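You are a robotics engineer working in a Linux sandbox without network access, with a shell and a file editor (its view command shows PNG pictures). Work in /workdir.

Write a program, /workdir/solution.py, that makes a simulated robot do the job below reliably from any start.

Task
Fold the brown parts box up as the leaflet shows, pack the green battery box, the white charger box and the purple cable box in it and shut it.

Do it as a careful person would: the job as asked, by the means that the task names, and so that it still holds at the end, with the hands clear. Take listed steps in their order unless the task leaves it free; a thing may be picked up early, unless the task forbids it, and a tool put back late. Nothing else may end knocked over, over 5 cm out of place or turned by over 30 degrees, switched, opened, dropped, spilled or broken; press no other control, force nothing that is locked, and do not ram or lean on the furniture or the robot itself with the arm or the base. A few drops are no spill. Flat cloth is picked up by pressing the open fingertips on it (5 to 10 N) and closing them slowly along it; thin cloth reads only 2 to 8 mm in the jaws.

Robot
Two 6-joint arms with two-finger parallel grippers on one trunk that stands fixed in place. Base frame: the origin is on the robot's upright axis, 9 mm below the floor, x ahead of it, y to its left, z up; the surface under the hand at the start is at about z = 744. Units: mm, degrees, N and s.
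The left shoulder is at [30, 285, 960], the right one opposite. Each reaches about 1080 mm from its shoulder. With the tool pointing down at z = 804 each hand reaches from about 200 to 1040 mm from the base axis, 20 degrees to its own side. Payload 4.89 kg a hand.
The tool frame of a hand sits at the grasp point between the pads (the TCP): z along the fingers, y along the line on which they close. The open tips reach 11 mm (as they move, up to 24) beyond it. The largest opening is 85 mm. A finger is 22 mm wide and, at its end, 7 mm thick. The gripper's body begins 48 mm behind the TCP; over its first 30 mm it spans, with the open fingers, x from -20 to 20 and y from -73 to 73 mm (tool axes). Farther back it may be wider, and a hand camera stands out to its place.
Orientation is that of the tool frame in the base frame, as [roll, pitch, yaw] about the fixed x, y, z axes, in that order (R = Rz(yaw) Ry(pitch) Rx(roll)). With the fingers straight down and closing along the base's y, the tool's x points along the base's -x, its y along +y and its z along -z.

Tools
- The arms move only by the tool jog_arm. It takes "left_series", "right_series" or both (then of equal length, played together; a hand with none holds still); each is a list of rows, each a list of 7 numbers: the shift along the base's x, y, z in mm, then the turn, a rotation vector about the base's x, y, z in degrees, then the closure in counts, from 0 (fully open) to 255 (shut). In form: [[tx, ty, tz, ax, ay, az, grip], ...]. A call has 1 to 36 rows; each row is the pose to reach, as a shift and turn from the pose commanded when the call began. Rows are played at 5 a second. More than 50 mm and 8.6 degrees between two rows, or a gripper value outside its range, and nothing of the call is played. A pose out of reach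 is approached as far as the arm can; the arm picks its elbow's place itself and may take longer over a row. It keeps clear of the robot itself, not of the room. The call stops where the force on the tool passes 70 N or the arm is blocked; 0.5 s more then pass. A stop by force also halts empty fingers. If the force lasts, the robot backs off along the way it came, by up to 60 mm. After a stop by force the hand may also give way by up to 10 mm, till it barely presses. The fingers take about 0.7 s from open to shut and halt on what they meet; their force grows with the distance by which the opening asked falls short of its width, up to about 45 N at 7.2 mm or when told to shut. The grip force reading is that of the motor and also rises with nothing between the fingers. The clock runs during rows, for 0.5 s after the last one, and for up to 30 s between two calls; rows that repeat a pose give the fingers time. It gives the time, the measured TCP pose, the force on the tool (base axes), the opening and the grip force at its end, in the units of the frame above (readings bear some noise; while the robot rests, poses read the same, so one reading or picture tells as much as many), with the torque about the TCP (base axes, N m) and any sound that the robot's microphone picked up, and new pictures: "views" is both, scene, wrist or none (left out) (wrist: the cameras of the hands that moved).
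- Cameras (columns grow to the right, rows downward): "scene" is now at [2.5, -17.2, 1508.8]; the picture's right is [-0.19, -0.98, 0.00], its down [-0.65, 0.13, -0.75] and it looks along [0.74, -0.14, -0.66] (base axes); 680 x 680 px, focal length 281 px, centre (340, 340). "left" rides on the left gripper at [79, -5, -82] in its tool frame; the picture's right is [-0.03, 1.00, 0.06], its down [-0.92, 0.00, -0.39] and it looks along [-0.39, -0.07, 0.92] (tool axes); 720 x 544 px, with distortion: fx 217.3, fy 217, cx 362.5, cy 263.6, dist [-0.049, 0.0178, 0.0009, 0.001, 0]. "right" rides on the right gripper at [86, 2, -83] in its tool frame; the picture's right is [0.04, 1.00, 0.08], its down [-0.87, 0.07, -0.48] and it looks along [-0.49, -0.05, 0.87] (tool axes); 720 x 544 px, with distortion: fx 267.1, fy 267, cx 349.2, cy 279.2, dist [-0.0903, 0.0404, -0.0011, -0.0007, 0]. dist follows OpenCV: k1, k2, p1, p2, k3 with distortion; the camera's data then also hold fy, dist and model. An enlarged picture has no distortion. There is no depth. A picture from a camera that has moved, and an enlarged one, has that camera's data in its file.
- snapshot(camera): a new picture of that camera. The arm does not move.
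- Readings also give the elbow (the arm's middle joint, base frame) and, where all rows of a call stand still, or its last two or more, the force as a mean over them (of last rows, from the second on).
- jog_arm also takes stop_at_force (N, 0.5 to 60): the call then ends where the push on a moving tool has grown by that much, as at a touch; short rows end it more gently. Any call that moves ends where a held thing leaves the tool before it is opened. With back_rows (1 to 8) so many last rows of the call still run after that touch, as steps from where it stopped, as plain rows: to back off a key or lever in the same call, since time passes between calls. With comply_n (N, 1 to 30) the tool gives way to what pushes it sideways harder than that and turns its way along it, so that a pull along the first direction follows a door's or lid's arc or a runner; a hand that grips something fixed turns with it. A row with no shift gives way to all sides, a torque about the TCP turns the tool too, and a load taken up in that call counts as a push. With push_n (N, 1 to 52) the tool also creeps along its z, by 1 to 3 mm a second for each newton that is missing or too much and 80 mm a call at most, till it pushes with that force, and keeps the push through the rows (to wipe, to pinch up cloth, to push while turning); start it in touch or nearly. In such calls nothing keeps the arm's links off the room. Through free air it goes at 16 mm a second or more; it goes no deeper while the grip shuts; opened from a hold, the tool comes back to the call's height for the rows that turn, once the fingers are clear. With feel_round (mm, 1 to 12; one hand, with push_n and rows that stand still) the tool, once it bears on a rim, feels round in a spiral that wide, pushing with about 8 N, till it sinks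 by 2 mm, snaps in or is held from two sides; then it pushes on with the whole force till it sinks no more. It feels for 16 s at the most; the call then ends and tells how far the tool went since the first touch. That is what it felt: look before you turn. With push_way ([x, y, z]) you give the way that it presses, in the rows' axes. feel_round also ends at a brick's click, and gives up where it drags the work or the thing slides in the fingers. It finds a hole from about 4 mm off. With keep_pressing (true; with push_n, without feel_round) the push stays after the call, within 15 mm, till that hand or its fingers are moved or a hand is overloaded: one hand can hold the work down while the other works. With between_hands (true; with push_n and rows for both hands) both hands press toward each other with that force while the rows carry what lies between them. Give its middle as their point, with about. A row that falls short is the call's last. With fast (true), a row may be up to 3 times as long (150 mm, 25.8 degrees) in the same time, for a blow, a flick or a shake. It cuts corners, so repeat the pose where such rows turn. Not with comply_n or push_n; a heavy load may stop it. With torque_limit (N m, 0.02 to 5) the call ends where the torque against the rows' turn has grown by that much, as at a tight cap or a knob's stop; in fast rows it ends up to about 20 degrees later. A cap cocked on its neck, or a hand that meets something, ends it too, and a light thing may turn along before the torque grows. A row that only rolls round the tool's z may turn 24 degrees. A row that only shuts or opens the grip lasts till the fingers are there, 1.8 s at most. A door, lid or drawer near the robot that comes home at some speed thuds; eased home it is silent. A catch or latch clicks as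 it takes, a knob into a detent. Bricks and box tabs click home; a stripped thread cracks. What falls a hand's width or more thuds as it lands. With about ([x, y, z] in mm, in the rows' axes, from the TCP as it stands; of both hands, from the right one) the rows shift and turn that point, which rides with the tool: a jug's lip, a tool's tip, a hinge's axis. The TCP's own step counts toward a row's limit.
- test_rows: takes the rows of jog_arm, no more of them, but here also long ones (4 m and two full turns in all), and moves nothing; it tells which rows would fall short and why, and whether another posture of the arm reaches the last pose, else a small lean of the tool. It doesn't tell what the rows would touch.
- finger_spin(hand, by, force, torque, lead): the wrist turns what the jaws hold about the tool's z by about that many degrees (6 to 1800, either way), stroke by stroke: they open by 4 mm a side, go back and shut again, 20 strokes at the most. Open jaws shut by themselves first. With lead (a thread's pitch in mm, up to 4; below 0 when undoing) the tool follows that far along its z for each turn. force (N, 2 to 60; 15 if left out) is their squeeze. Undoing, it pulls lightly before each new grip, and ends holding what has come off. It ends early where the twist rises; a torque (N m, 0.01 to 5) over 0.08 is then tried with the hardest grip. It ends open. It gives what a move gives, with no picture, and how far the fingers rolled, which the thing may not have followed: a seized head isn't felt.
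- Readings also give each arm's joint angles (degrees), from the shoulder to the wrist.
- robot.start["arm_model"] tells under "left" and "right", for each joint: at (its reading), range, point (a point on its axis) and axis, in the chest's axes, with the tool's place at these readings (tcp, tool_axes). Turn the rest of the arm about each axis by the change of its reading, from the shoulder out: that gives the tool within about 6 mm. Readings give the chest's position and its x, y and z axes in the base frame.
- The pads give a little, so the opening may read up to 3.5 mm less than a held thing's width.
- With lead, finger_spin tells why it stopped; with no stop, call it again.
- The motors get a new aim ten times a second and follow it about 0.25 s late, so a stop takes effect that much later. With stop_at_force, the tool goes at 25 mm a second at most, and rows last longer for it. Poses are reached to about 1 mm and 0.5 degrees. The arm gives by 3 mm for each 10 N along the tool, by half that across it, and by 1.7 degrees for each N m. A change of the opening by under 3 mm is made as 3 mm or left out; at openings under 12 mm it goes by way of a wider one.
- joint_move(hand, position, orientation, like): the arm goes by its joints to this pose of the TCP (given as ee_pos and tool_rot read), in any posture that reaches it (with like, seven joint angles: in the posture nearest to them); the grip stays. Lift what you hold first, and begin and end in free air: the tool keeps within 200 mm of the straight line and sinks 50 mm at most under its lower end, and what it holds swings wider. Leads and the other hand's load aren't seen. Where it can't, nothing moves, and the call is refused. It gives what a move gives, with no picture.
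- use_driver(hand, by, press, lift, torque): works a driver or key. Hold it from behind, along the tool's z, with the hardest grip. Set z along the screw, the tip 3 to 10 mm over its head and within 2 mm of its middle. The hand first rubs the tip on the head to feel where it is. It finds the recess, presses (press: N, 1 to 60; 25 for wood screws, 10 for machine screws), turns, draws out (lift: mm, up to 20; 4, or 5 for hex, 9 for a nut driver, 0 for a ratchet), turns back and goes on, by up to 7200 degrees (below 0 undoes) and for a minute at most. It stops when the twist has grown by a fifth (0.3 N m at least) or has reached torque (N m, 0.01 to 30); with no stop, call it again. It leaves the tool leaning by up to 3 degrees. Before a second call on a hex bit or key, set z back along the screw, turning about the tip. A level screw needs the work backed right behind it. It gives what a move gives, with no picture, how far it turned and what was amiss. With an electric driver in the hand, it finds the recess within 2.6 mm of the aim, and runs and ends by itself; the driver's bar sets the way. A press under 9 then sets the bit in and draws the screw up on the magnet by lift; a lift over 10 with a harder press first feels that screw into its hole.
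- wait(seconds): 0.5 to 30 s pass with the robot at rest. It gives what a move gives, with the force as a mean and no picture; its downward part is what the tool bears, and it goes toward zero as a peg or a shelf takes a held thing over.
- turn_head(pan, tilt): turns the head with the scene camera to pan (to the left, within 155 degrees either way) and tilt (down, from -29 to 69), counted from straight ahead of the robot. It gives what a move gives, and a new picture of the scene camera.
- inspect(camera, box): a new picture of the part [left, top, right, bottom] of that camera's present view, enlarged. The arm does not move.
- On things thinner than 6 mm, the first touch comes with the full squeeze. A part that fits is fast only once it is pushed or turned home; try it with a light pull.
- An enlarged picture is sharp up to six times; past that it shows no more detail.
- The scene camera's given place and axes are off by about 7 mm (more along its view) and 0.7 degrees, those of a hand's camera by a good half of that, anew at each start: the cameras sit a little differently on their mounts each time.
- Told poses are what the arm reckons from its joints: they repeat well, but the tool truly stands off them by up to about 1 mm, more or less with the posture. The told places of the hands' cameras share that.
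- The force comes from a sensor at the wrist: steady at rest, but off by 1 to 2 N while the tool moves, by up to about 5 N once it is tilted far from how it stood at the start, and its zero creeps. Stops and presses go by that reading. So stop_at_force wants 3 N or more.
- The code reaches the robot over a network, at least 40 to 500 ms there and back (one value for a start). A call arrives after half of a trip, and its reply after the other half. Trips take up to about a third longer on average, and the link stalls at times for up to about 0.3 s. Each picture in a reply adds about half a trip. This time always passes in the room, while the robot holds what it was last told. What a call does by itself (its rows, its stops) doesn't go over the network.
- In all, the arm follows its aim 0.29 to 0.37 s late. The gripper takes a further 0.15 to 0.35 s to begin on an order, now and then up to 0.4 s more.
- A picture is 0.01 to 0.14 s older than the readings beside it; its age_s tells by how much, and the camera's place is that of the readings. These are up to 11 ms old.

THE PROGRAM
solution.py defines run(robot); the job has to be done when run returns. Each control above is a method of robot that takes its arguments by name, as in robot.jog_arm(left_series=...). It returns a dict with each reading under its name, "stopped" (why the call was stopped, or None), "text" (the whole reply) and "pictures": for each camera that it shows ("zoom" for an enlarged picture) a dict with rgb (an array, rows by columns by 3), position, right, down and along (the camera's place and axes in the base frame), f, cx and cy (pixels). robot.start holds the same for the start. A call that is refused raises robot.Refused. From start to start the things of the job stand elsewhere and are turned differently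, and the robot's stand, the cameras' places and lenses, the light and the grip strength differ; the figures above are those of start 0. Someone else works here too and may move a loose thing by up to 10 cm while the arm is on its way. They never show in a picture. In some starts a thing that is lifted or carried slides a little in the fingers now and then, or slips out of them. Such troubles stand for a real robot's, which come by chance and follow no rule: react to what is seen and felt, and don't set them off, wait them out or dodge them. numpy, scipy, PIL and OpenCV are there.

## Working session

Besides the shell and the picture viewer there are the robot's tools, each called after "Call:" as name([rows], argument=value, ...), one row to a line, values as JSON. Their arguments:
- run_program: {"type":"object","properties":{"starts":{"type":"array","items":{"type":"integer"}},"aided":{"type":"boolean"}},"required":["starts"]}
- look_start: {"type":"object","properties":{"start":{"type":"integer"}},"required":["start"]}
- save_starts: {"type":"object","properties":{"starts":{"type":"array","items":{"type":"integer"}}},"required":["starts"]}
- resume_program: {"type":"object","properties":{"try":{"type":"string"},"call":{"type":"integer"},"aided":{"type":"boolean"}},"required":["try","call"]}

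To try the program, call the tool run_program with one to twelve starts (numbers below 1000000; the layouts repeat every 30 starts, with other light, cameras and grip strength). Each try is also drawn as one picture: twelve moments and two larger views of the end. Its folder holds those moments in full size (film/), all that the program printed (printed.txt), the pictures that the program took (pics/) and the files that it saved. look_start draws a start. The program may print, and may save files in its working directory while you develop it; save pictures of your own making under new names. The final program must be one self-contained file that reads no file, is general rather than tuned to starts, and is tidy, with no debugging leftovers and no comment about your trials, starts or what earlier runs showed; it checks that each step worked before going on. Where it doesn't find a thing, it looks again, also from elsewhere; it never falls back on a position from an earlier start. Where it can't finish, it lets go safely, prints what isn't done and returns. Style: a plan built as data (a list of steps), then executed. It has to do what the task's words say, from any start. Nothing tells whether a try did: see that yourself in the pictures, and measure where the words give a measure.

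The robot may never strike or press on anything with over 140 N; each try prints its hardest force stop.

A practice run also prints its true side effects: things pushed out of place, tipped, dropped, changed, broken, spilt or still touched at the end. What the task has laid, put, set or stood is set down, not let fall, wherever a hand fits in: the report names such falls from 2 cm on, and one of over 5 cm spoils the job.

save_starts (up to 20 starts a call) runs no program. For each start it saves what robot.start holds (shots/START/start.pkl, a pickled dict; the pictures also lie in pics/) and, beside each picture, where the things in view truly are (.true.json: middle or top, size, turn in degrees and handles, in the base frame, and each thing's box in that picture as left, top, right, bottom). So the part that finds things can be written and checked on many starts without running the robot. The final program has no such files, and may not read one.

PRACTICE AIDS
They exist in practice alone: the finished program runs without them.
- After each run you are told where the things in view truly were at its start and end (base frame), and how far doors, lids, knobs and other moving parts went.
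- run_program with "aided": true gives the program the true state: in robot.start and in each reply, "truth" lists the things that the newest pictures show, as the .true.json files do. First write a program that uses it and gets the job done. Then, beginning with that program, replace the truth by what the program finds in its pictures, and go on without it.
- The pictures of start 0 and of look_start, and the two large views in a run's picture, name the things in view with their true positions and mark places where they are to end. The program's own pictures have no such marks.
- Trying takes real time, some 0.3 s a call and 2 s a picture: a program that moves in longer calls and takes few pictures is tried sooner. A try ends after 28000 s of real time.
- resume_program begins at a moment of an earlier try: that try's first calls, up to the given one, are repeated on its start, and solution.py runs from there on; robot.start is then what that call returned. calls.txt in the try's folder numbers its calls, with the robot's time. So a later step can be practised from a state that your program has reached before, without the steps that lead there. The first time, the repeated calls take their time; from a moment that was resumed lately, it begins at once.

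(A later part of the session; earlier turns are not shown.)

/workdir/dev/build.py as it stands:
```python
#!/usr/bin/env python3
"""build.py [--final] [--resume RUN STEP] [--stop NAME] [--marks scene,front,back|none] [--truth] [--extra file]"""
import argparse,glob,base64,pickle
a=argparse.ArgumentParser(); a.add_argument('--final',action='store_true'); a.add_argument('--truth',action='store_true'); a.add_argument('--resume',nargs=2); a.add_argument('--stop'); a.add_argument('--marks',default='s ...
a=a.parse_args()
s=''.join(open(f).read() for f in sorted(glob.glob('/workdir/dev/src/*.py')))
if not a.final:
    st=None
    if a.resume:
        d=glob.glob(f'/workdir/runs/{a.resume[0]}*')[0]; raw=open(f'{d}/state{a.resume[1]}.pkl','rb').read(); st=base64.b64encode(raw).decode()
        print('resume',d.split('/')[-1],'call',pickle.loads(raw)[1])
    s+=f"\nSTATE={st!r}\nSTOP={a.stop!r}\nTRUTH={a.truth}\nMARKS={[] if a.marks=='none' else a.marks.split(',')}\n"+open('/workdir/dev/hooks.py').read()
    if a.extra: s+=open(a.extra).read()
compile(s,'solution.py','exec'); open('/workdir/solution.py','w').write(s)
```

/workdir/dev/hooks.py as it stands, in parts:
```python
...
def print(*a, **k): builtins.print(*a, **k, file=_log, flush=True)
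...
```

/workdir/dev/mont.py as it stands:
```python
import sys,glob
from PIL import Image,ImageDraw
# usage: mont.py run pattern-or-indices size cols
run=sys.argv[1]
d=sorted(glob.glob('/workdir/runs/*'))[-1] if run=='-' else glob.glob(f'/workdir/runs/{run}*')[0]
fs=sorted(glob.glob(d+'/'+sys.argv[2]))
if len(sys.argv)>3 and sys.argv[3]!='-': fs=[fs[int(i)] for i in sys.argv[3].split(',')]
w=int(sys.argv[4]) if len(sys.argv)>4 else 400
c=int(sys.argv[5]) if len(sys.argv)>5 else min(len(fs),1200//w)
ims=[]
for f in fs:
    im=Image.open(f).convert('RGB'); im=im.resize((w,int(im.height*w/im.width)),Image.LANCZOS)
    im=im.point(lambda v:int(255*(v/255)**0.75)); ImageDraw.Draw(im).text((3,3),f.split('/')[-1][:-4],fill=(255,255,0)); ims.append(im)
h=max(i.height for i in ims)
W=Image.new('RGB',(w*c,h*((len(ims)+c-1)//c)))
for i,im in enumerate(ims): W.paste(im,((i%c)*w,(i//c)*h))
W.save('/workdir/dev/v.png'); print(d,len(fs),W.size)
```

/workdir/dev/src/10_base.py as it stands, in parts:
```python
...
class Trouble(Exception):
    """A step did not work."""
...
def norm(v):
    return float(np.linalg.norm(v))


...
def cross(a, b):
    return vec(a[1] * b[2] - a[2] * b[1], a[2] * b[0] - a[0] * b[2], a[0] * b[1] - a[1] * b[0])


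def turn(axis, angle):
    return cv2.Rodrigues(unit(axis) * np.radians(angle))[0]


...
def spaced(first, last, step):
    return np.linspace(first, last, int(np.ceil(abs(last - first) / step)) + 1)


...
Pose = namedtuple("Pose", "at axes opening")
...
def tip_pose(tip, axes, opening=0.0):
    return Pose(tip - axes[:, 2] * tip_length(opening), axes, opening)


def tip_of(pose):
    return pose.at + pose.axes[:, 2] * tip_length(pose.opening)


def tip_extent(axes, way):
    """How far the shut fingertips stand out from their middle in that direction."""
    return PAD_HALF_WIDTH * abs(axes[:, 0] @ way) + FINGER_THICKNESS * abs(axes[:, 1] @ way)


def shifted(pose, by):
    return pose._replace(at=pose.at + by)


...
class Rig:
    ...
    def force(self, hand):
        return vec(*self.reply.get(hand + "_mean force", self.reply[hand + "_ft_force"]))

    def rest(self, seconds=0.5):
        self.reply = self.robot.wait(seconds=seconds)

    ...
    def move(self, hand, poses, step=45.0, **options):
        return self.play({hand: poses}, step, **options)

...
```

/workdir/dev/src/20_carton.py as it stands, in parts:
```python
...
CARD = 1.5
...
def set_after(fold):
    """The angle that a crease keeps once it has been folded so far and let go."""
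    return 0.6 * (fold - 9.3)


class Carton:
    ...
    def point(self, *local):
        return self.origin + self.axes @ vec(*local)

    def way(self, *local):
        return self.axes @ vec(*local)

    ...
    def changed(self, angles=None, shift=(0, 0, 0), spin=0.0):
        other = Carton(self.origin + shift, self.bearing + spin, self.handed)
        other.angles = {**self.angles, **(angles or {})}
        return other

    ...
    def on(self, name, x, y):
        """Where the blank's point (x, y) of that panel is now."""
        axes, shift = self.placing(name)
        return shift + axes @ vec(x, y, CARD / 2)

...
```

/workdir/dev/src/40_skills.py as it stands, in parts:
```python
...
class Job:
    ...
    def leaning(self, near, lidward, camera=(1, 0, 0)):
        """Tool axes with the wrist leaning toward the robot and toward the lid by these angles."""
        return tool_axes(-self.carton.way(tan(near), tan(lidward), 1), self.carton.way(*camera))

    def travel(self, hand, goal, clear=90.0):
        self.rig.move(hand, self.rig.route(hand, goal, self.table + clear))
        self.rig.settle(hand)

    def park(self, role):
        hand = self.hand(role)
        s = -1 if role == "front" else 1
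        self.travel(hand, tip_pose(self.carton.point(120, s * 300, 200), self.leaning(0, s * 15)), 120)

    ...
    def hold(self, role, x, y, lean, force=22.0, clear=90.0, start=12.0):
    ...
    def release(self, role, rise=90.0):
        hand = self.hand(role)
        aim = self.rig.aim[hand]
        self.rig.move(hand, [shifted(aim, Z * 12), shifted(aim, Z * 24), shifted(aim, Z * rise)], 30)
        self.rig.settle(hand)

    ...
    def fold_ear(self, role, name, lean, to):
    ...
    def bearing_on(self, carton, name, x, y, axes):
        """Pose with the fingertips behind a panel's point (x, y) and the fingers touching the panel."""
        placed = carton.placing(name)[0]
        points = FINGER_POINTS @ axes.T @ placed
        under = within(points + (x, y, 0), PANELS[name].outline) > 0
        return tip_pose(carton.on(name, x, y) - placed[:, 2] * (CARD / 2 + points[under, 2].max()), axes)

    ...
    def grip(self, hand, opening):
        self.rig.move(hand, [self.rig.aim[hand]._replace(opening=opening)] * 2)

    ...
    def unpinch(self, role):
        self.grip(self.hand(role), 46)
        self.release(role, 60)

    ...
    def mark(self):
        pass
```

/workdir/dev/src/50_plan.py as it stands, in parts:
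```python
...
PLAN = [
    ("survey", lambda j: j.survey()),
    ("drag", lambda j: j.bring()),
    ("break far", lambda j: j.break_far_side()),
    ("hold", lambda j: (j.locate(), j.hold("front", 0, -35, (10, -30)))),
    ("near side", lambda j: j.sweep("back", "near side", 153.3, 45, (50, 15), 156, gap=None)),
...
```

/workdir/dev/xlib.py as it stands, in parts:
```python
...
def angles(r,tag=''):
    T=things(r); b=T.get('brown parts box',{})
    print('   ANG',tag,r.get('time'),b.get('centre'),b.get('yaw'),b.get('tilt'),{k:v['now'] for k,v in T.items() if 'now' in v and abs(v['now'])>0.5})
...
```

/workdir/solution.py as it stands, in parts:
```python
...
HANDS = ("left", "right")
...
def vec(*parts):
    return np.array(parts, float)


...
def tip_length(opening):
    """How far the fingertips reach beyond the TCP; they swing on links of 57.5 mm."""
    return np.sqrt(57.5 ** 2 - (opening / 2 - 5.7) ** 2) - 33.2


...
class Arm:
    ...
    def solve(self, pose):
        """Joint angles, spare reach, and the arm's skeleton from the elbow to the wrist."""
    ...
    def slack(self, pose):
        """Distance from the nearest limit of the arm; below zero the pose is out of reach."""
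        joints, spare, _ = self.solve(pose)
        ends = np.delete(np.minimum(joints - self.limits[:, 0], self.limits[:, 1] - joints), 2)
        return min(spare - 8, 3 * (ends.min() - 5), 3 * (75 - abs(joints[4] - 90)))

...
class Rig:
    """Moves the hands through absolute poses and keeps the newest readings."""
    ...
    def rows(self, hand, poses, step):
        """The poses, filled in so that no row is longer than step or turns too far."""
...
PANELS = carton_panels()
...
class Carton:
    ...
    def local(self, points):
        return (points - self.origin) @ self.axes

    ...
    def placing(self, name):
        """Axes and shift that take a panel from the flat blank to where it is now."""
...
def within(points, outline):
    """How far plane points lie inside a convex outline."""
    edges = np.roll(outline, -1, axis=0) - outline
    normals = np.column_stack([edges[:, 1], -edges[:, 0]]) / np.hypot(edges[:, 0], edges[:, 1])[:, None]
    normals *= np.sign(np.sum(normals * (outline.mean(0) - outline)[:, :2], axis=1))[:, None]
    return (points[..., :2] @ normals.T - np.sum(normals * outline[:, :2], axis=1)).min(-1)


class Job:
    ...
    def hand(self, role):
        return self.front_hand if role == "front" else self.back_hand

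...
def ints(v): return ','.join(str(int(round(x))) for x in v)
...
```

```bash
cd /workdir && dev/log
```

```text
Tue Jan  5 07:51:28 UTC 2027
runs/015_start0
  mark 82 t176 off 0,0,0,0,0 Ff -2,2,1 Fb 0,-1,2 w0.0 fw=42 fbe=-11 ffe=87 fw=1 fs=90 nfe=74 ns=71 wt=48
  mark 85 t185 off 0,0,0,0,0 Ff -2,0,1 Fb 0,1,2 w39.2 fw=82 iw=1 ffe=89 nfe=94 wt=53
  mark 87 t188 off 0,0,0,0,0 Ff 0,-1,2 Fb 0,-1,2 w38.8 fw=90 iw=6 nfe=115 ns=87 wt=81
  mark 90 t192 off 0,0,0,0,0 Ff -1,0,2 Fb 0,0,1 w38.8 fs=89 nbe=-6
  mark 93 t198 off 0,0,0,0,0 Ff -1,0,1 Fb 0,0,1 w38.8 nfe=90 ns=90 wt=82
  mark 95 t200 off 0,1,0,0,0 Ff 0,-1,2 Fb 0,0,1 w38.8 iw=8 ffe=90 wt=94
  mark 97 t202 off 0,1,0,0,0 Ff -1,-1,3 Fb 0,1,1 w39.2 iw=12 fs=90 wt=102
  mark 99 t205 off 0,1,0,0,0 Ff 1,-2,6 Fb 0,0,1 w39.9 iw=24 wt=103
   NOTE 100 stopped in row 3 (left hand) the held thing left the tool; the commanded pose is now the measured one
   STOP 100 stopped in row 3 (left hand): the held thing left the tool; the commanded pose is now the measured one
  mark 102 t209 off 0,1,0,-1,0 Ff 1,1,3 Fb 0,-1,0 w30.1 iw=40
   NOTE 103 stopped in row 3 (left hand) the held thing left the tool; the commanded pose is now the measured one
   STOP 103 stopped in row 3 (left hand): the held thing left the tool; the commanded pose is now the measured one
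  mark 105 t213 off -1,1,0,0,0 Ff 1,2,2 Fb -1,-1,1 w21.3 iw=56
  mark 107 t216 off 0,0,0,0,0 Ff -1,3,5 Fb 0,-2,1 w16.8 fw=89 iw=70 wt=95
  mark 109 t220 off 0,0,0,0,0 Ff 2,4,5 Fb -1,-4,1 w12.9 iw=89 wt=82
[11 roll] 112 t225 off 0,1,0,0,0 Ff 0,0,-1 Fb 0,0,1 w24.5 iw=96 wt=77
```

```bash
cd /workdir
cat > dev/x.py <<'E'
def exp(j):
    c, h = j.carton, j.front_hand
    j.unpinch('back'); j.mark()
    j.travel(j.back_hand, tip_pose(c.point(0, 20, 30), j.leaning(0, 40, (0, -1, 0)), 85) if False else tip_pose(c.point(0, 40, 45), j.leaning(0, 30, (0, 1, 0)), 85))
    def look():
        r = j.robot.snapshot(camera=j.back_hand); cam = r['pictures'][j.back_hand]
        d = c.point(56, -74, 8) - cam['position']; z = d @ cam['along']; u, v = d @ cam['right'] / z * cam['f'] + cam['cx'], d @ cam['down'] / z * cam['f'] + cam['cy']
        j.robot.inspect(camera=j.back_hand, box=[int(u - 80), int(v - 60), int(u + 80), int(v + 60)])
    look()
    p = tip_pose(c.point(0, -77.2, 12), j.leaning(0, 0))
    j.travel(h, p._replace(opening=36)); j.mark()
    j.grip(h, 0); print(j.rig.reply[h + '_finger_force']); j.mark()
    j.rig.rest(1); print(j.rig.reply[h + '_finger_force']); j.mark()
    look()
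    j.grip(h, 36); j.release('front', 60); j.mark()
    p = tip_pose(c.point(0, -76, 62), j.leaning(0, 0))
    j.rig.move(h, [p._replace(opening=36), p, p, p, p, p])
    for z in (54, 52, 49, 45):
        j.rig.move(h, [shifted(p, Z * (z - 62))], 3); j.mark()
    j.release('front', 60); j.mark()
    look()
PLAN[12:] = [('exp', exp)]
E
python3 dev/build.py --truth --resume 015 11 --extra dev/x.py
```

```text
resume 015_start0 call 112
```

Call:
resume_program(try="015_start0", call=112, aided=true)

```text
start 0: the program ran to its end; ended at 264 s after 31 calls; force stops 0; side effects: order hangs over the edge; picture: runs/016_start0/film.png
truly, at the start (base frame, mm): brown parts box middle [780.0, -43.0, 745.0], turned -168.0 degrees; green battery box middle [773.0, -473.0, 753.0], turned 139.0 degrees; brown parts box inside top [780.0, -44.0, 746.0], turned -168.0 degrees; white charger box middle [879.0, 243.0, 756.0], turned -28.0 degrees; purple cable box middle [957.0, -370.0, 754.0], turned 86.0 degrees; brown parts box right front ear middle [634.0, 35.0, 745.0], turned to -0.0 degrees (shut 90.0, open 0.0); brown parts box inner wall middle [746.0, 116.0, 745.0], turned to -0.0 degrees (shut 90.0, open 0.0); brown parts box wall top middle [752.0, 89.0, 745.0], turned to -0.0 degrees (shut 90.0, open 0.0); brown parts box right lid wing middle [708.0, -274.0, 745.0], turned to 0.0 degrees (shut 90.0, open 0.0); brown parts box front wall middle [758.0, 61.0, 745.0], turned to -0.0 degrees (shut 90.0, open 0.0); brown parts box right side middle [655.0, -69.0, 745.0], turned to 0.0 degrees (shut 90.0, open 0.0); brown parts box lid flap middle [843.0, -342.0, 745.0], turned to 0.0 degrees (shut 90.0, open 0.0); brown parts box right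 back ear middle [677.0, -172.0, 745.0], turned to 0.0 degrees (shut 90.0, open 0.0); brown parts box lid middle [823.0, -246.0, 745.0], turned to 0.0 degrees (shut 90.0, open 0.0)
truly, at the end (base frame, mm): brown parts box middle [686.0, 17.0, 745.0], turned -176.0 degrees; green battery box middle [773.0, -473.0, 753.0], turned 139.0 degrees; brown parts box inside top [686.0, 16.0, 746.0], turned -176.0 degrees; white charger box middle [879.0, 243.0, 756.0], turned -28.0 degrees; purple cable box middle [957.0, -370.0, 754.0], turned 86.0 degrees; brown parts box wall top middle [680.0, 94.0, 797.0], turned to 88.3 degrees (shut 90.0, open 0.0); brown parts box back wall middle [693.0, -89.0, 745.0], turned to -0.2 degrees (shut 90.0, open 0.0); brown parts box inner wall middle [681.0, 91.0, 772.0], turned to 90.9 degrees (shut 90.0, open 0.0); brown parts box front wall middle [680.0, 97.0, 771.0], turned to 89.5 degrees (shut 90.0, open 0.0); brown parts box right side middle [584.0, 10.0, 771.0], turned to 89.2 degrees (shut 90.0, open 0.0); brown parts box left side middle [787.0, 24.0, 771.0], turned to 89.2 degrees (shut 90.0, open 0.0); brown parts box right back ear middle [589.0, -95.0, 771.0], turned to -5.8 degrees (shut 90.0, open 0.0); brown parts box right front ear middle [608.0, 89.0, 771.0], turned to 89.6 degrees (shut 90.0, open 0.0); brown parts box left front ear middle [752.0, 99.0, 771.0], turned to 89.6 degrees (shut 90.0, open 0.0); brown parts box left back ear middle [799.0, -80.0, 771.0], turned to -10.6 degrees (shut 90.0, open 0.0); brown parts box lid middle [700.0, -190.0, 745.0], turned to 0.1 degrees (shut 90.0, open 0.0)
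truly, parts that move: brown parts box right front ear turns from 90 (shut) to 0 (open) degrees: -0 at the start, -0 to 115.3 on the way, 89.6 at the end; brown parts box inner wall turns from 90 (shut) to 0 (open) degrees: -0 at the start, -0 to 106.4 on the way, 90.9 at the end; brown parts box wall top turns from 90 (shut) to 0 (open) degrees: -0 at the start, -0 to 103.1 on the way, 88.3 at the end; brown parts box right lid wing turns from 90 (shut) to 0 (open) degrees: 0 at the start, 0 to 0.1 on the way, 0.1 at the end; brown parts box front wall turns from 90 (shut) to 0 (open) degrees: -0 at the start, -0 to 90.5 on the way, 89.5 at the end; brown parts box right side turns from 90 (shut) to 0 (open) degrees: 0 at the start, 0 to 90.4 on the way, 89.2 at the end; brown parts box lid flap turns from 90 (shut) to 0 (open) degrees: 0 at the start, 0 to 0 on the way, 0 at the end; brown parts box right back ear turns from 90 (shut) to 0 (open) degrees: 0 at the start, -5.8 to 0 on the way, -5.8 at the end
```

```bash
cd /workdir && dev/log; ls runs/016_start0/pics/*.png | xargs -n1 basename | tr '\n' ' '
```

```text
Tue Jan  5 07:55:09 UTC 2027
runs/016_start0
  mark 115 t230 off 0,1,0,0,0 Ff 0,0,0 Fb 0,0,0 w24.5 fw=89 iw=96 ffe=90 fs=90 nbe=-6 nfe=90 ns=90 wt=77
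   NOTE 117 taken 
  mark 120 t236 off 0,1,0,0,0 Ff -1,0,0 Fb 0,-1,0 w36.4 fbe=-11
44.1
  mark 122 t239 off -1,1,1,0,0 Ff 0,0,0 Fb 0,-1,0 w6.3 iw=106 ns=89 wt=74
44.6
  mark 124 t242 off -1,1,1,0,0 Ff 0,0,0 Fb 0,0,0 w6.3 
   NOTE 125 taken 
  mark 129 t247 off -1,0,0,0,0 Ff 0,0,-1 Fb 0,0,0 w36.0 iw=100 fs=89 wt=80
  mark 132 t253 off -1,0,0,0,0 Ff 0,0,3 Fb 0,0,0 w0.0 iw=97 wt=82
  mark 134 t255 off -1,0,0,0,0 Ff 1,-1,6 Fb 0,-1,0 w0.0 iw=92 wt=87
   NOTE 135 heard click, click
  mark 136 t257 off -1,0,0,0,0 Ff 2,-2,10 Fb 0,-1,0 w0.0 iw=91 wt=88
  mark 138 t259 off -1,0,0,0,0 Ff 4,-1,19 Fb 0,-1,0 w0.0 
  mark 140 t261 off -1,0,0,0,0 Ff 0,0,-1 Fb 0,-1,0 w0.0 
   NOTE 141 taken 
[12 exp] 143 t261 off -1,0,0,0,0 Ff 0,0,-1 Fb 0,-1,0 w0.0 
144_zoom.png 147_zoom.png 149_right.png 150_zoom.png 152_zoom.png 155_zoom.png 157_zoom.png 158_right.png 159_zoom.png 162_zoom.png 166_zoom.png 168_zoom.png 170_zoom.png 172_zoom.png 174_zoom.png 175_right.png 176_zoom.png 177_zoom.png 
```

```bash
cd /workdir && python3 dev/mont.py 016 'pics/*.png' 3,8,16,15 600 2
```

```text
/workdir/runs/016_start0 4 (1200, 910)
```

View /workdir/dev/v.png

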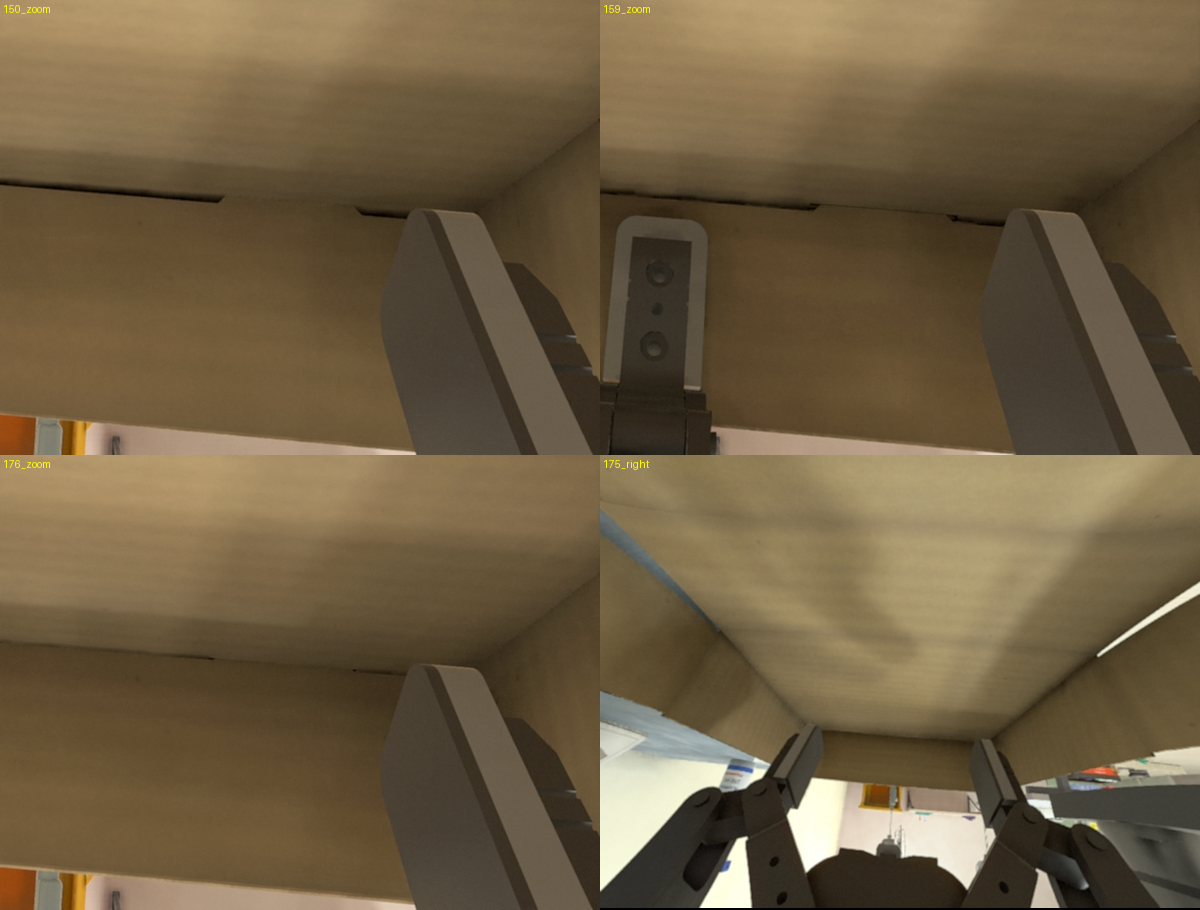

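```bash
cd /workdir
cat > dev/x.py <<'E'
def fold_path(j, name, keys, angles):
    c = j.carton; keys = np.array(keys, float); out = []
    for a in angles:
        x, y, n, l = (np.interp(a, keys[:, 0], keys[:, i]) for i in range(1, 5))
        out.append(j.bearing_on(c.changed({name: a}), name, x, y, j.leaning(n, l)))
    return out
def finish(j, name, path, angles, away):
    h = j.back_hand; to = angles[-1]
    j.rig.move(h, [*path, path[-1], path[-1]], 12); j.mark()
    back = [p for p, a in zip(path, angles) if a > set_after(to) - 16][::-2]
    j.rig.move(h, [*back, shifted(back[-1], j.carton.way(*away))], 20)
    j.carton.angles[name] = set_after(to)
def back_ears(j):
    j.park('back'); j.locate(); j.hold('front', 0, 5, (10, -30))
    j.fold_ear('back', 'near back ear', (0, 15), 145); j.fold_ear('back', 'far back ear', (10, 20), 145)
def back_wall(j):
    c = j.carton; A = spaced(0, 92, 5)
    path = fold_path(j, 'back wall', [(0, 94, 108, 55, 10), (25, 94, 112, 55, 20), (80, 82, 118, 50, 55)], A)
    j.travel(j.back_hand, shifted(path[0], c.way(28, 0, -5))); j.rig.move(j.back_hand, [shifted(path[0], -Z * 5)], 12)
    finish(j, 'back wall', path, A, (90, 0, 0))
def far_wing(j):
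    c = j.carton; c.angles['back wall'] = 0; c.angles['lid'] = 0; A = spaced(0, WING, 5)
    path = fold_path(j, 'far wing', [(0, -131, 247, 0, 50), (90, -131, 240, 0, 45), (160, -131, 230, 0, 35)], A)
    first = next(i for i, p in enumerate(path) if tip_of(p)[2] - tip_extent(p.axes, Z) > j.table + 3); print('first', A[first])
    j.travel(j.back_hand, shifted(path[first], c.way(280, 130, 60)), 60)
    j.rig.move(j.back_hand, [shifted(path[first], c.way(0, 130, 60)), shifted(path[first], c.way(0, 15, 12)), path[first]])
    j.release('front')
    axes = j.leaning(10, -30)
    arc = [tip_pose(c.changed({'back wall': a}).on('lid', 0, 195) + Z * (CARD / 2 + tip_extent(axes, Z)), axes) for a in spaced(60, 3, 3)]
    j.travel(j.front_hand, arc[0]); j.mark(); j.rig.move(j.front_hand, arc); j.hold('front', 0, 195, (10, -30), 24, 0, 6); j.mark()
    finish(j, 'far wing', path[first:], A[first:], (-10, 10, 10))
def flap(j):
    c = j.carton; A = spaced(0, FLAP, 5)
    path = fold_path(j, 'flap', [(0, 82, 312, 50, 20), (30, 80, 312, 50, 25), (75, 60, 314, 30, 40), (120, 30, 316, 0, 35)], A)
    j.travel(j.back_hand, shifted(path[0], c.way(28, 0, -5))); j.rig.move(j.back_hand, [shifted(path[0], -Z * 5)], 12)
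    finish(j, 'flap', path, A, (0, 15, 0))
def near_wing(j):
    c = j.carton; A = spaced(0, WING, 5)
    path = fold_path(j, 'near wing', [(0, 131, 225, 50, 20), (90, 131, 225, 40, 25), (160, 131, 215, 25, 25)], A)
    j.travel(j.back_hand, shifted(path[0], c.way(28, 0, -5))); j.rig.move(j.back_hand, [shifted(path[0], -Z * 5)], 12)
    finish(j, 'near wing', path, A, (15, 0, 0))
def rock_back(j):
    c, h = j.carton, j.back_hand
    j.release('front', 200); j.mark(); j.park('front')
    pose = tip_pose(c.point(97.5, 225, 22), j.leaning(0, 35, (0, 1, 0)))
    j.travel(h, pose._replace(opening=46)); j.grip(h, 0)
    pivot = c.point(0, 79.5, 0); axis = cross(c.way(0, 1, 0), Z)
    path = [Pose(pivot + turn(axis, a) @ (pose.at - pivot), turn(axis, a) @ pose.axes, 0) for a in spaced(0, 45, 4)]
    j.rig.move(h, [*path, shifted(path[-1], c.way(-70, 0, 0))], 15); j.mark()
    j.grip(h, 46); j.release('back', 60); j.locate()
def shut(j):
    c, h = j.carton, j.back_hand
    j.travel(j.front_hand, tip_pose(c.point(0, -77.2, 30), j.leaning(0, 0))._replace(opening=36)); j.grip(j.front_hand, 0)
    keys = np.array([(25, 25, 62), (40, 40, 62), (82, 62, 55), (117, 72, 50), (148, 78, 40), (166, 80, 30), (174, 84, 25), (180, 90, 20)], float)
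    def at(t):
        bw = np.interp(t, keys[:, 0], keys[:, 1])
        return j.bearing_on(c.changed({'back wall': bw, 'lid': t - bw}), 'lid', 0, 262, j.leaning(0, np.interp(t, keys[:, 0], keys[:, 2])))
    j.travel(h, shifted(at(25), c.way(0, 40, 0)), 260); j.rig.move(h, [at(t) for t in spaced(25, 115, 5)]); j.mark()
    j.grip(j.front_hand, 36); j.release('front', 45); j.rig.move(j.front_hand, [shifted(j.rig.aim[j.front_hand], c.way(0, -150, 30))])
    for a, b in ((115, 135), (135, 160), (160, 170), (170, 180)):
        j.rig.move(h, [at(t) for t in spaced(a, b, 3)]); j.mark()
        if norm(j.rig.force(h)) > 15: raise Trouble('jam')
    for k in range(3):
        j.rig.move(h, [shifted(j.rig.aim[h], -Z * 3)], 3); j.mark()
    j.release('back', 120)
WING, FLAP = 165, 165
PLAN[12:] = [('exp', None)] + [(f.__name__, f) for f in (back_ears, back_wall, far_wing, flap, near_wing, rock_back, shut)]
E
python3 dev/build.py --truth --resume 016 12 --extra dev/x.py
```

```text
resume 016_start0 call 143
```

Call:
resume_program(try="016_start0", call=143, aided=true)

```text
start 0: the program ran to its end; ended at 319 s after 22 calls; force stops 0; side effects: order inner is still touched; order hangs over the edge; picture: runs/017_start0/film.png
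truly, at the start (base frame, mm): brown parts box middle [780.0, -43.0, 745.0], turned -168.0 degrees; green battery box middle [773.0, -473.0, 753.0], turned 139.0 degrees; brown parts box inside top [780.0, -44.0, 746.0], turned -168.0 degrees; white charger box middle [879.0, 243.0, 756.0], turned -28.0 degrees; purple cable box middle [957.0, -370.0, 754.0], turned 86.0 degrees; brown parts box right front ear middle [634.0, 35.0, 745.0], turned to -0.0 degrees (shut 90.0, open 0.0); brown parts box inner wall middle [746.0, 116.0, 745.0], turned to -0.0 degrees (shut 90.0, open 0.0); brown parts box wall top middle [752.0, 89.0, 745.0], turned to -0.0 degrees (shut 90.0, open 0.0); brown parts box right lid wing middle [708.0, -274.0, 745.0], turned to 0.0 degrees (shut 90.0, open 0.0); brown parts box front wall middle [758.0, 61.0, 745.0], turned to -0.0 degrees (shut 90.0, open 0.0); brown parts box right side middle [655.0, -69.0, 745.0], turned to 0.0 degrees (shut 90.0, open 0.0); brown parts box lid flap middle [843.0, -342.0, 745.0], turned to 0.0 degrees (shut 90.0, open 0.0); brown parts box right back ear middle [677.0, -172.0, 745.0], turned to 0.0 degrees (shut 90.0, open 0.0); brown parts box lid middle [823.0, -246.0, 745.0], turned to 0.0 degrees (shut 90.0, open 0.0)
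truly, at the end (base frame, mm): brown parts box middle [689.0, 23.0, 745.0], turned -173.0 degrees; green battery box middle [773.0, -473.0, 753.0], turned 139.0 degrees; brown parts box inside top [689.0, 22.0, 746.0], turned -173.0 degrees; white charger box middle [879.0, 243.0, 756.0], turned -28.0 degrees; purple cable box middle [957.0, -370.0, 754.0], turned 86.0 degrees; brown parts box inner wall middle [682.0, 79.0, 790.0], turned to 56.2 degrees (shut 90.0, open 0.0); brown parts box front wall middle [679.0, 104.0, 771.0], turned to 85.0 degrees (shut 90.0, open 0.0); brown parts box wall top middle [679.0, 104.0, 798.0], turned to 61.4 degrees (shut 90.0, open 0.0); brown parts box right side middle [588.0, 10.0, 771.0], turned to 87.8 degrees (shut 90.0, open 0.0); brown parts box right front ear middle [607.0, 91.0, 772.0], turned to 89.2 degrees (shut 90.0, open 0.0); brown parts box right back ear middle [626.0, -69.0, 772.0], turned to 77.8 degrees (shut 90.0, open 0.0); brown parts box back wall middle [703.0, -81.0, 751.0], turned to 13.0 degrees (shut 90.0, open 0.0); brown parts box left side middle [790.0, 36.0, 771.0], turned to 87.8 degrees (shut 90.0, open 0.0); brown parts box left front ear middle [752.0, 109.0, 772.0], turned to 89.2 degrees (shut 90.0, open 0.0); brown parts box left back ear middle [774.0, -50.0, 772.0], turned to 77.7 degrees (shut 90.0, open 0.0); brown parts box right lid wing middle [600.0, -200.0, 746.0], turned to -19.4 degrees (shut 90.0, open 0.0)
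truly, parts that move: brown parts box right front ear turns from 90 (shut) to 0 (open) degrees: -0 at the start, -0 to 89.4 on the way, 89.2 at the end; brown parts box inner wall turns from 90 (shut) to 0 (open) degrees: -0 at the start, -0 to 106.4 on the way, 56.2 at the end; brown parts box wall top turns from 90 (shut) to 0 (open) degrees: -0 at the start, -0 to 96.7 on the way, 61.4 at the end; brown parts box right lid wing turns from 90 (shut) to 0 (open) degrees: 0 at the start, -41.2 to 0.1 on the way, -19.4 at the end; brown parts box front wall turns from 90 (shut) to 0 (open) degrees: -0 at the start, -0 to 90.3 on the way, 85 at the end; brown parts box right side turns from 90 (shut) to 0 (open) degrees: 0 at the start, 0 to 90.2 on the way, 87.8 at the end; brown parts box lid flap turns from 90 (shut) to 0 (open) degrees: 0 at the start, 0 to 0.7 on the way, 0.7 at the end; brown parts box right back ear turns from 90 (shut) to 0 (open) degrees: 0 at the start, -5.8 to 143.6 on the way, 77.8 at the end
```

```bash
cd /workdir && dev/log
```

```text
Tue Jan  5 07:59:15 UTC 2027
runs/017_start0
  mark 151 t284 off 0,0,0,0,0 Ff 1,1,28 Fb 0,1,0 w0.0 fw=90 iw=83 fbe=-11 fw=1 fs=90 nbe=144 ns=90 wt=97
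  mark 155 t295 off 0,0,0,0,0 Ff 1,1,28 Fb 0,0,1 w0.0 fbe=143 nbe=78
[13 back_ears] 157 t298 off 0,0,0,0,0 Ff 1,1,28 Fb 0,0,0 w0.0 fbe=78
  mark 161 t310 off -7,-1,16,3,12 Ff -7,-13,44 Fb 13,25,-13 w0.0 bw=45 fw=88 iw=73 fbe=83 fs=86 lid=-36 nbe=83 nfe=89 nw=-41 ns=86 wt=49
[14 back_wall] 163 t314 off -4,-1,8,3,6 Ff 4,5,29 Fb 0,1,0 w0.0 bw=10 iw=59 fbe=78 fs=87 lid=-18 nbe=78 nw=-19 ns=87 wt=62
first 50.0
   NOTE 164 the right forearm leant on something, up to 123 N 
   NOTE 164 hardest press of base, trunk or arm so far 80 N
   NOTE 164 stops so far 1
   NOTE 164 stopped in row 13 (right hand) the arm was blocked; the commanded pose is now the measured one
   STOP 164 stopped in row 13 (right hand): the arm was blocked; the commanded pose is now the measured one
Trouble('a move of the right hand fell short: stopped in row 13 (right hand): the arm was blocked; the commanded pose is now the measured one')
FAIL 165 t319 off -3,-6,0,3,0 Ff -1,1,1 Fb 0,1,1 w0.0 bw=13 fw=85 iw=56 fs=88 ns=88 wt=61
```

```bash
cd /workdir && python3 dev/mont.py 017 'pics/*zoom.png' 0,3,4,5 400 4; python3 - <<'E'
from PIL import Image
import glob
a=Image.open('/workdir/dev/v.png'); fs=sorted(glob.glob('/workdir/runs/017_start0/film/*')); print([f.split('/')[-1] for f in fs])
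b=[Image.open(f).convert('RGB') for f in (fs[2],fs[-3])]; b=[i.resize((800,int(i.height*800/i.width))) for i in b]
W=Image.new('RGB',(1600,400+b[0].height)); W.paste(a,(0,0)); W.paste(b[0],(0,400)); W.paste(b[1],(800,400)); W.save('/workdir/dev/v.png')
E
```

```text
/workdir/runs/017_start0 4 (1600, 400)
['00_225s.png', '01_239s.png', '02_239s.png', '03_253s.png', '04_268s.png', '05_268s.png', '06_284s.png', '07_284s.png', '08_299s.png', '09_319s.png', '10_319s.png', '11_319s.png']
```

View /workdir/dev/v.png

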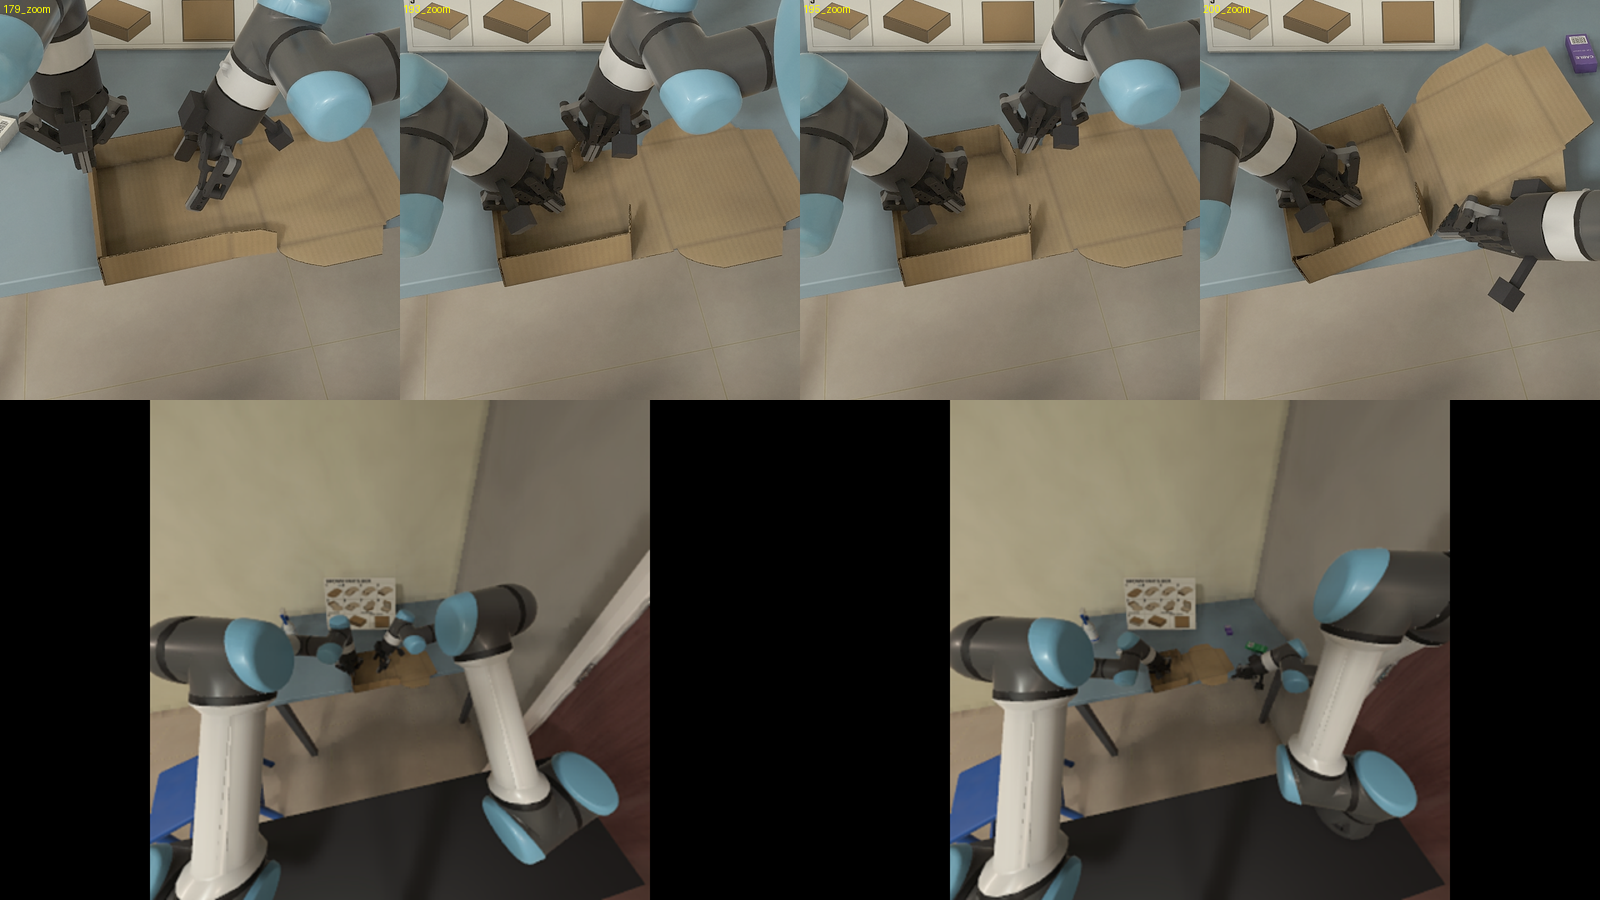

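```bash
cd /workdir
cat > dev/dry.py <<'E'
"""dry.py: kinematic dry run of solution.py (dev build), reporting clearances"""
import sys,pickle,numpy as np,os,builtins
os.makedirs('/tmp/dry',exist_ok=True); os.chdir('/tmp/dry')
G={'__name__':'s'}; exec(open('/workdir/solution.py').read(),G); globals().update({k:v for k,v in G.items() if k[0]!='_' and k not in('print','run')})
G['print']=builtins.print
def boxes(o):
    """(centre, half) in tool axes from the fingertips"""
    B=[]; h=o/2; d=24-tip_length(o)
    def add(x0,x1,y0,y1,b0,b1,both=False):
        for s in ((1,-1) if both else (1,)): B.append(((x0+x1)/2,s*(y0+y1)/2,-(b0+b1)/2,(x1-x0)/2,(y1-y0)/2,(b1-b0)/2))
    add(-11,11,h,h+7,0,38,1); add(-7.5,7.5,h,h+12.5,7,45,1)
    for b in np.arange(43,91,6): add(-14-4*(b>55),14+4*(b>55),h*max(0,1-(b-43)/30),np.interp(b+3,(48,91),(h+27,61+h*.28)),b-d*(b-43)/48,b+6-d*(b-37)/48,1)
    add(-20,20,-63,63,91-d,105-d); add(-20,20,-45,45,105-d,125-d); add(-38,38,-40,40,125-d,270-d); add(-54,-30,-20,20,107-d,144-d); add(67,97,-15,15,105-d,140-d); add(20,70,-6,6,120-d,135-d)
    return np.array(B)
def dist(pose,P):
    B=boxes(pose.opening); q=(P-tip_of(pose))@pose.axes; e=np.abs(q[:,None]-B[:,:3])-B[:,3:]
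    return (np.linalg.norm(np.maximum(e,0),axis=2)+np.minimum(e.max(2),0)).min(0)
def cloud(pose):
    B=boxes(pose.opening); g=np.array([(a,b,c) for a in(-1,0,1) for b in(-1,-.5,0,.5,1) for c in(-1,-.5,0,.5,1)])
    return (B[:,None,:3]+g*B[:,None,3:]).reshape(-1,3)@pose.axes.T+tip_of(pose)
GRID={}
for n,p in PANELS.items():
    o=p.outline; g=np.array([(x,y,CARD/2) for x in np.arange(o[:,0].min(),o[:,0].max(),7) for y in np.arange(o[:,1].min(),o[:,1].max(),7)]); g=g[within(g,o)>0]
    GRID[n]=np.vstack([g]+[np.linspace(a,b,int(norm(b-a)/3)+2) for a,b in zip(o,np.roll(o,1,0))])
REP={}
def note(k,v,info=''):
    if v<REP.get(k,(1e9,))[0]: REP[k]=(v,info)
def check(tag,pose,c,skip=(),info=''):
    for n in PANELS:
        A,s=c.placing(n); d=dist(pose,GRID[n]@A.T+s)
        if n in skip: d=d[4:]
        note(f'{tag}/{n}',d.min(),info)
class Fake:
    Refused=Exception
    def __init__(s): s.start=pickle.load(open(f'/workdir/shots/{os.environ.get("S",0)}/start.pkl','rb'))
J=[None]; CLOCK=[0]
def play(rig,paths,step=45.,**o):
    j=J[0]; rows={h:rig.rows(h,p,step) for h,p in paths.items()}; CLOCK[0]+=max(map(len,rows.values()))*.2+.8
    for h,R in rows.items():
        role='F' if h==j.front_hand else 'B'; other=cloud(rig.aim[HANDS[h=='left']])
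        for p in R:
            note(role+' slack',rig.arms[h].slack(p),ints(rig.arms[h].solve(p)[0])); sk=rig.arms[h].solve(p)[2]
            note(role+' room',650-abs(sk[2,1])-60)
            if len(rows)==1: note('hands',dist(p,other).min(),ints(j.carton.local(tip_of(p))))
            q=j.carton.local(cloud(p)[300:]); q=q[q[:,0]<EDGE]
            if len(q): note(role+' table',q[:,2].min())
            if TRAVEL[0] and p is not R[0]: check(role+' travel',p,j.carton,info=ints(j.carton.local(tip_of(p))))
        rig.aim[h]=R[-1]
    return False
EDGE=75; TRAVEL=[0]
Rig.play=play; Rig.settle=lambda s,h:None; Rig.rest=lambda s,t=0:None; Rig.force=lambda s,h:vec(0,0,0)
def wrapf(name,f): old=getattr(Job,name); setattr(Job,name,lambda *a,**k:f(old,*a,**k))
def trav(old,*a,**k): TRAVEL[0]=1; old(*a,**k); TRAVEL[0]=0
wrapf('travel',trav)
def hold(old,j,*a,**k):
    try: old(j,*a,**k)
    except Trouble: pass
    h=j.hand(a[0]); p=j.rig.aim[h]; j.rig.aim[h]=shifted(p,Z*(j.table+CARD+tip_extent(p.axes,Z)-tip_of(p)[2])); check('hold',j.rig.aim[h],j.carton,('floor','lid','front wall','far side'))
wrapf('hold',hold)
def bear(old,j,c,name,*a,**k):
    p=old(j,c,name,*a,**k); check('push',p,c,(name,),f'{c.angles[name]:.0f}')
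    for h in HANDS:
        if tip_of(j.rig.aim[h])[2]<j.table+11 and abs(j.carton.local(tip_of(j.rig.aim[h]))[0])<40: check('hold',j.rig.aim[h],c,('floor','lid','front wall'),f'{c.angles[name]:.0f}')
    return p
wrapf('bearing_on',bear)
def mark(j,tag='  '):
    if tag[0]==' ': return
    print(tag,f't{CLOCK[0]:.0f}','; '.join(f'{k} {v:.0f}@{i}' for k,(v,i) in REP.items() if v<(20 if k=='hands' else 8))); REP.clear()
G['dev_mark']=mark; Job.mark=mark; Job.locate=lambda j,*a,**k:None
for i,(n,f) in enumerate(G['PLAN']): G['PLAN'][i]=(n,lambda j,f=f:(J.__setitem__(0,j),f(j)))
G['run'](Fake())
E
python3 - <<'E'
p='/workdir/dev/x.py'; s=open(p).read()
s=s.replace("j.hold('front', 0, 5, (10, -30))","j.hold('front', 0, 10, (10, -30, (0, -1, 0)))")
s=s.replace("[(0, 94, 108, 55, 10), (25, 94, 112, 55, 20), (80, 82, 118, 50, 55)]","[(0, 90, 112, 70, 0), (25, 90, 112, 70, 0), (80, 86, 112, 72, 30)]")
s=s.replace("""    j.travel(j.back_hand, shifted(path[first], c.way(280, 130, 60)), 60)
    j.rig.move(j.back_hand, [shifted(path[first], c.way(0, 130, 60)), shifted(path[first], c.way(0, 15, 12)), path[first]])
""","""    c.angles['back wall'] = 45
    j.travel(j.back_hand, shifted(path[first], c.way(-50, 0, 30)), 230)
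    j.rig.move(j.back_hand, [shifted(path[first], c.way(-10, 0, 25)), path[first]])
""")
s=s.replace("j.travel(j.front_hand, arc[0]); j.mark();","j.travel(j.front_hand, arc[0]); j.mark(); c.angles['back wall'] = 0;")
open(p,'w').write(s)
E
python3 dev/build.py --truth --resume 016 12 --extra dev/x.py && python3 dev/dry.py
```

```text
resume 016_start0 call 143
[13 back_ears] t34 hands 16@67,52,28; F table 2@
[14 back_wall] t48 push/lid 6@73; push/near side 3@92; push/near back ear 1@92; push/near wing 2@82
first 50.0
[15 far_wing] t82 push/far wing 2@0; F table -4@; F travel/lid 7@0,195,12
[16 flap] t98 push/lid 8@165
[17 near_wing] t113 push/lid 7@165; push/flap 8@165
[18 rock_back] t133 
[19 shut] t165 push/flap 0@0
```

```bash
cd /workdir && sed -i 's/(80, 86, 112, 72, 30)/(80, 88, 110, 74, 40)/' dev/x.py && python3 dev/build.py --truth --resume 016 12 --extra dev/x.py && python3 dev/dry.py | sed -n 2p
```

```text
resume 016_start0 call 143
[14 back_wall] t48 push/near side 3@92; push/near back ear 3@92; push/near wing 4@77
```

Call:
resume_program(try="016_start0", call=143, aided=true)

```text
start 0: the program ran to its end; ended at 368 s after 41 calls; force stops 1, the hardest at 77 N; side effects: order lid is still touched; order flap is still touched; picture: runs/018_start0/film.png
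truly, at the start (base frame, mm): brown parts box middle [780.0, -43.0, 745.0], turned -168.0 degrees; green battery box middle [773.0, -473.0, 753.0], turned 139.0 degrees; brown parts box inside top [780.0, -44.0, 746.0], turned -168.0 degrees; white charger box middle [879.0, 243.0, 756.0], turned -28.0 degrees; purple cable box middle [957.0, -370.0, 754.0], turned 86.0 degrees; brown parts box right front ear middle [634.0, 35.0, 745.0], turned to -0.0 degrees (shut 90.0, open 0.0); brown parts box inner wall middle [746.0, 116.0, 745.0], turned to -0.0 degrees (shut 90.0, open 0.0); brown parts box wall top middle [752.0, 89.0, 745.0], turned to -0.0 degrees (shut 90.0, open 0.0); brown parts box right lid wing middle [708.0, -274.0, 745.0], turned to 0.0 degrees (shut 90.0, open 0.0); brown parts box front wall middle [758.0, 61.0, 745.0], turned to -0.0 degrees (shut 90.0, open 0.0); brown parts box right side middle [655.0, -69.0, 745.0], turned to 0.0 degrees (shut 90.0, open 0.0); brown parts box lid flap middle [843.0, -342.0, 745.0], turned to 0.0 degrees (shut 90.0, open 0.0); brown parts box right back ear middle [677.0, -172.0, 745.0], turned to 0.0 degrees (shut 90.0, open 0.0); brown parts box lid middle [823.0, -246.0, 745.0], turned to 0.0 degrees (shut 90.0, open 0.0)
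truly, at the end (base frame, mm): brown parts box middle [686.0, 17.0, 773.0], turned -178.0 degrees; green battery box middle [773.0, -473.0, 753.0], turned 139.0 degrees; brown parts box inside top [686.0, 16.0, 773.0], turned -178.0 degrees; purple cable box middle [957.0, -370.0, 754.0], turned 86.0 degrees; brown parts box lid middle [693.0, -185.0, 745.0], turned to -0.0 degrees (shut 90.0, open 0.0); brown parts box back wall middle [689.0, -83.0, 745.0], turned to 20.3 degrees (shut 90.0, open 0.0); brown parts box left lid wing middle [792.0, -185.0, 766.0], turned to 85.2 degrees (shut 90.0, open 0.0); brown parts box lid flap middle [696.0, -283.0, 748.0], turned to 6.1 degrees (shut 90.0, open 0.0); brown parts box left back ear middle [767.0, -68.0, 771.0], turned to 76.8 degrees (shut 90.0, open 0.0); brown parts box right lid wing middle [575.0, -193.0, 745.0], turned to 0.3 degrees (shut 90.0, open 0.0); brown parts box right back ear middle [611.0, -73.0, 772.0], turned to 77.6 degrees (shut 90.0, open 0.0); brown parts box left side middle [791.0, 12.0, 797.0], turned to 81.7 degrees (shut 90.0, open 0.0); brown parts box right side middle [582.0, 5.0, 797.0], turned to 81.5 degrees (shut 90.0, open 0.0); brown parts box inner wall middle [684.0, 80.0, 855.0], turned to 57.3 degrees (shut 90.0, open 0.0); brown parts box left front ear middle [760.0, 86.0, 829.0], turned to 81.4 degrees (shut 90.0, open 0.0); brown parts box right front ear middle [608.0, 81.0, 829.0], turned to 81.3 degrees (shut 90.0, open 0.0)
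truly, parts that move: brown parts box right front ear turns from 90 (shut) to 0 (open) degrees: -0 at the start, -0 to 88.6 on the way, 81.3 at the end; brown parts box inner wall turns from 90 (shut) to 0 (open) degrees: -0 at the start, -0 to 104 on the way, 57.3 at the end; brown parts box wall top turns from 90 (shut) to 0 (open) degrees: -0 at the start, -0 to 88.3 on the way, 48.3 at the end; brown parts box right lid wing turns from 90 (shut) to 0 (open) degrees: 0 at the start, 0 to 0.3 on the way, 0.3 at the end; brown parts box front wall turns from 90 (shut) to 0 (open) degrees: -0 at the start, -0 to 89.6 on the way, 51.5 at the end; brown parts box right side turns from 90 (shut) to 0 (open) degrees: 0 at the start, 0 to 89.2 on the way, 81.5 at the end; brown parts box lid flap turns from 90 (shut) to 0 (open) degrees: 0 at the start, 0 to 6.4 on the way, 6.1 at the end; brown parts box right back ear turns from 90 (shut) to 0 (open) degrees: 0 at the start, -5.8 to 143.9 on the way, 77.6 at the end
```

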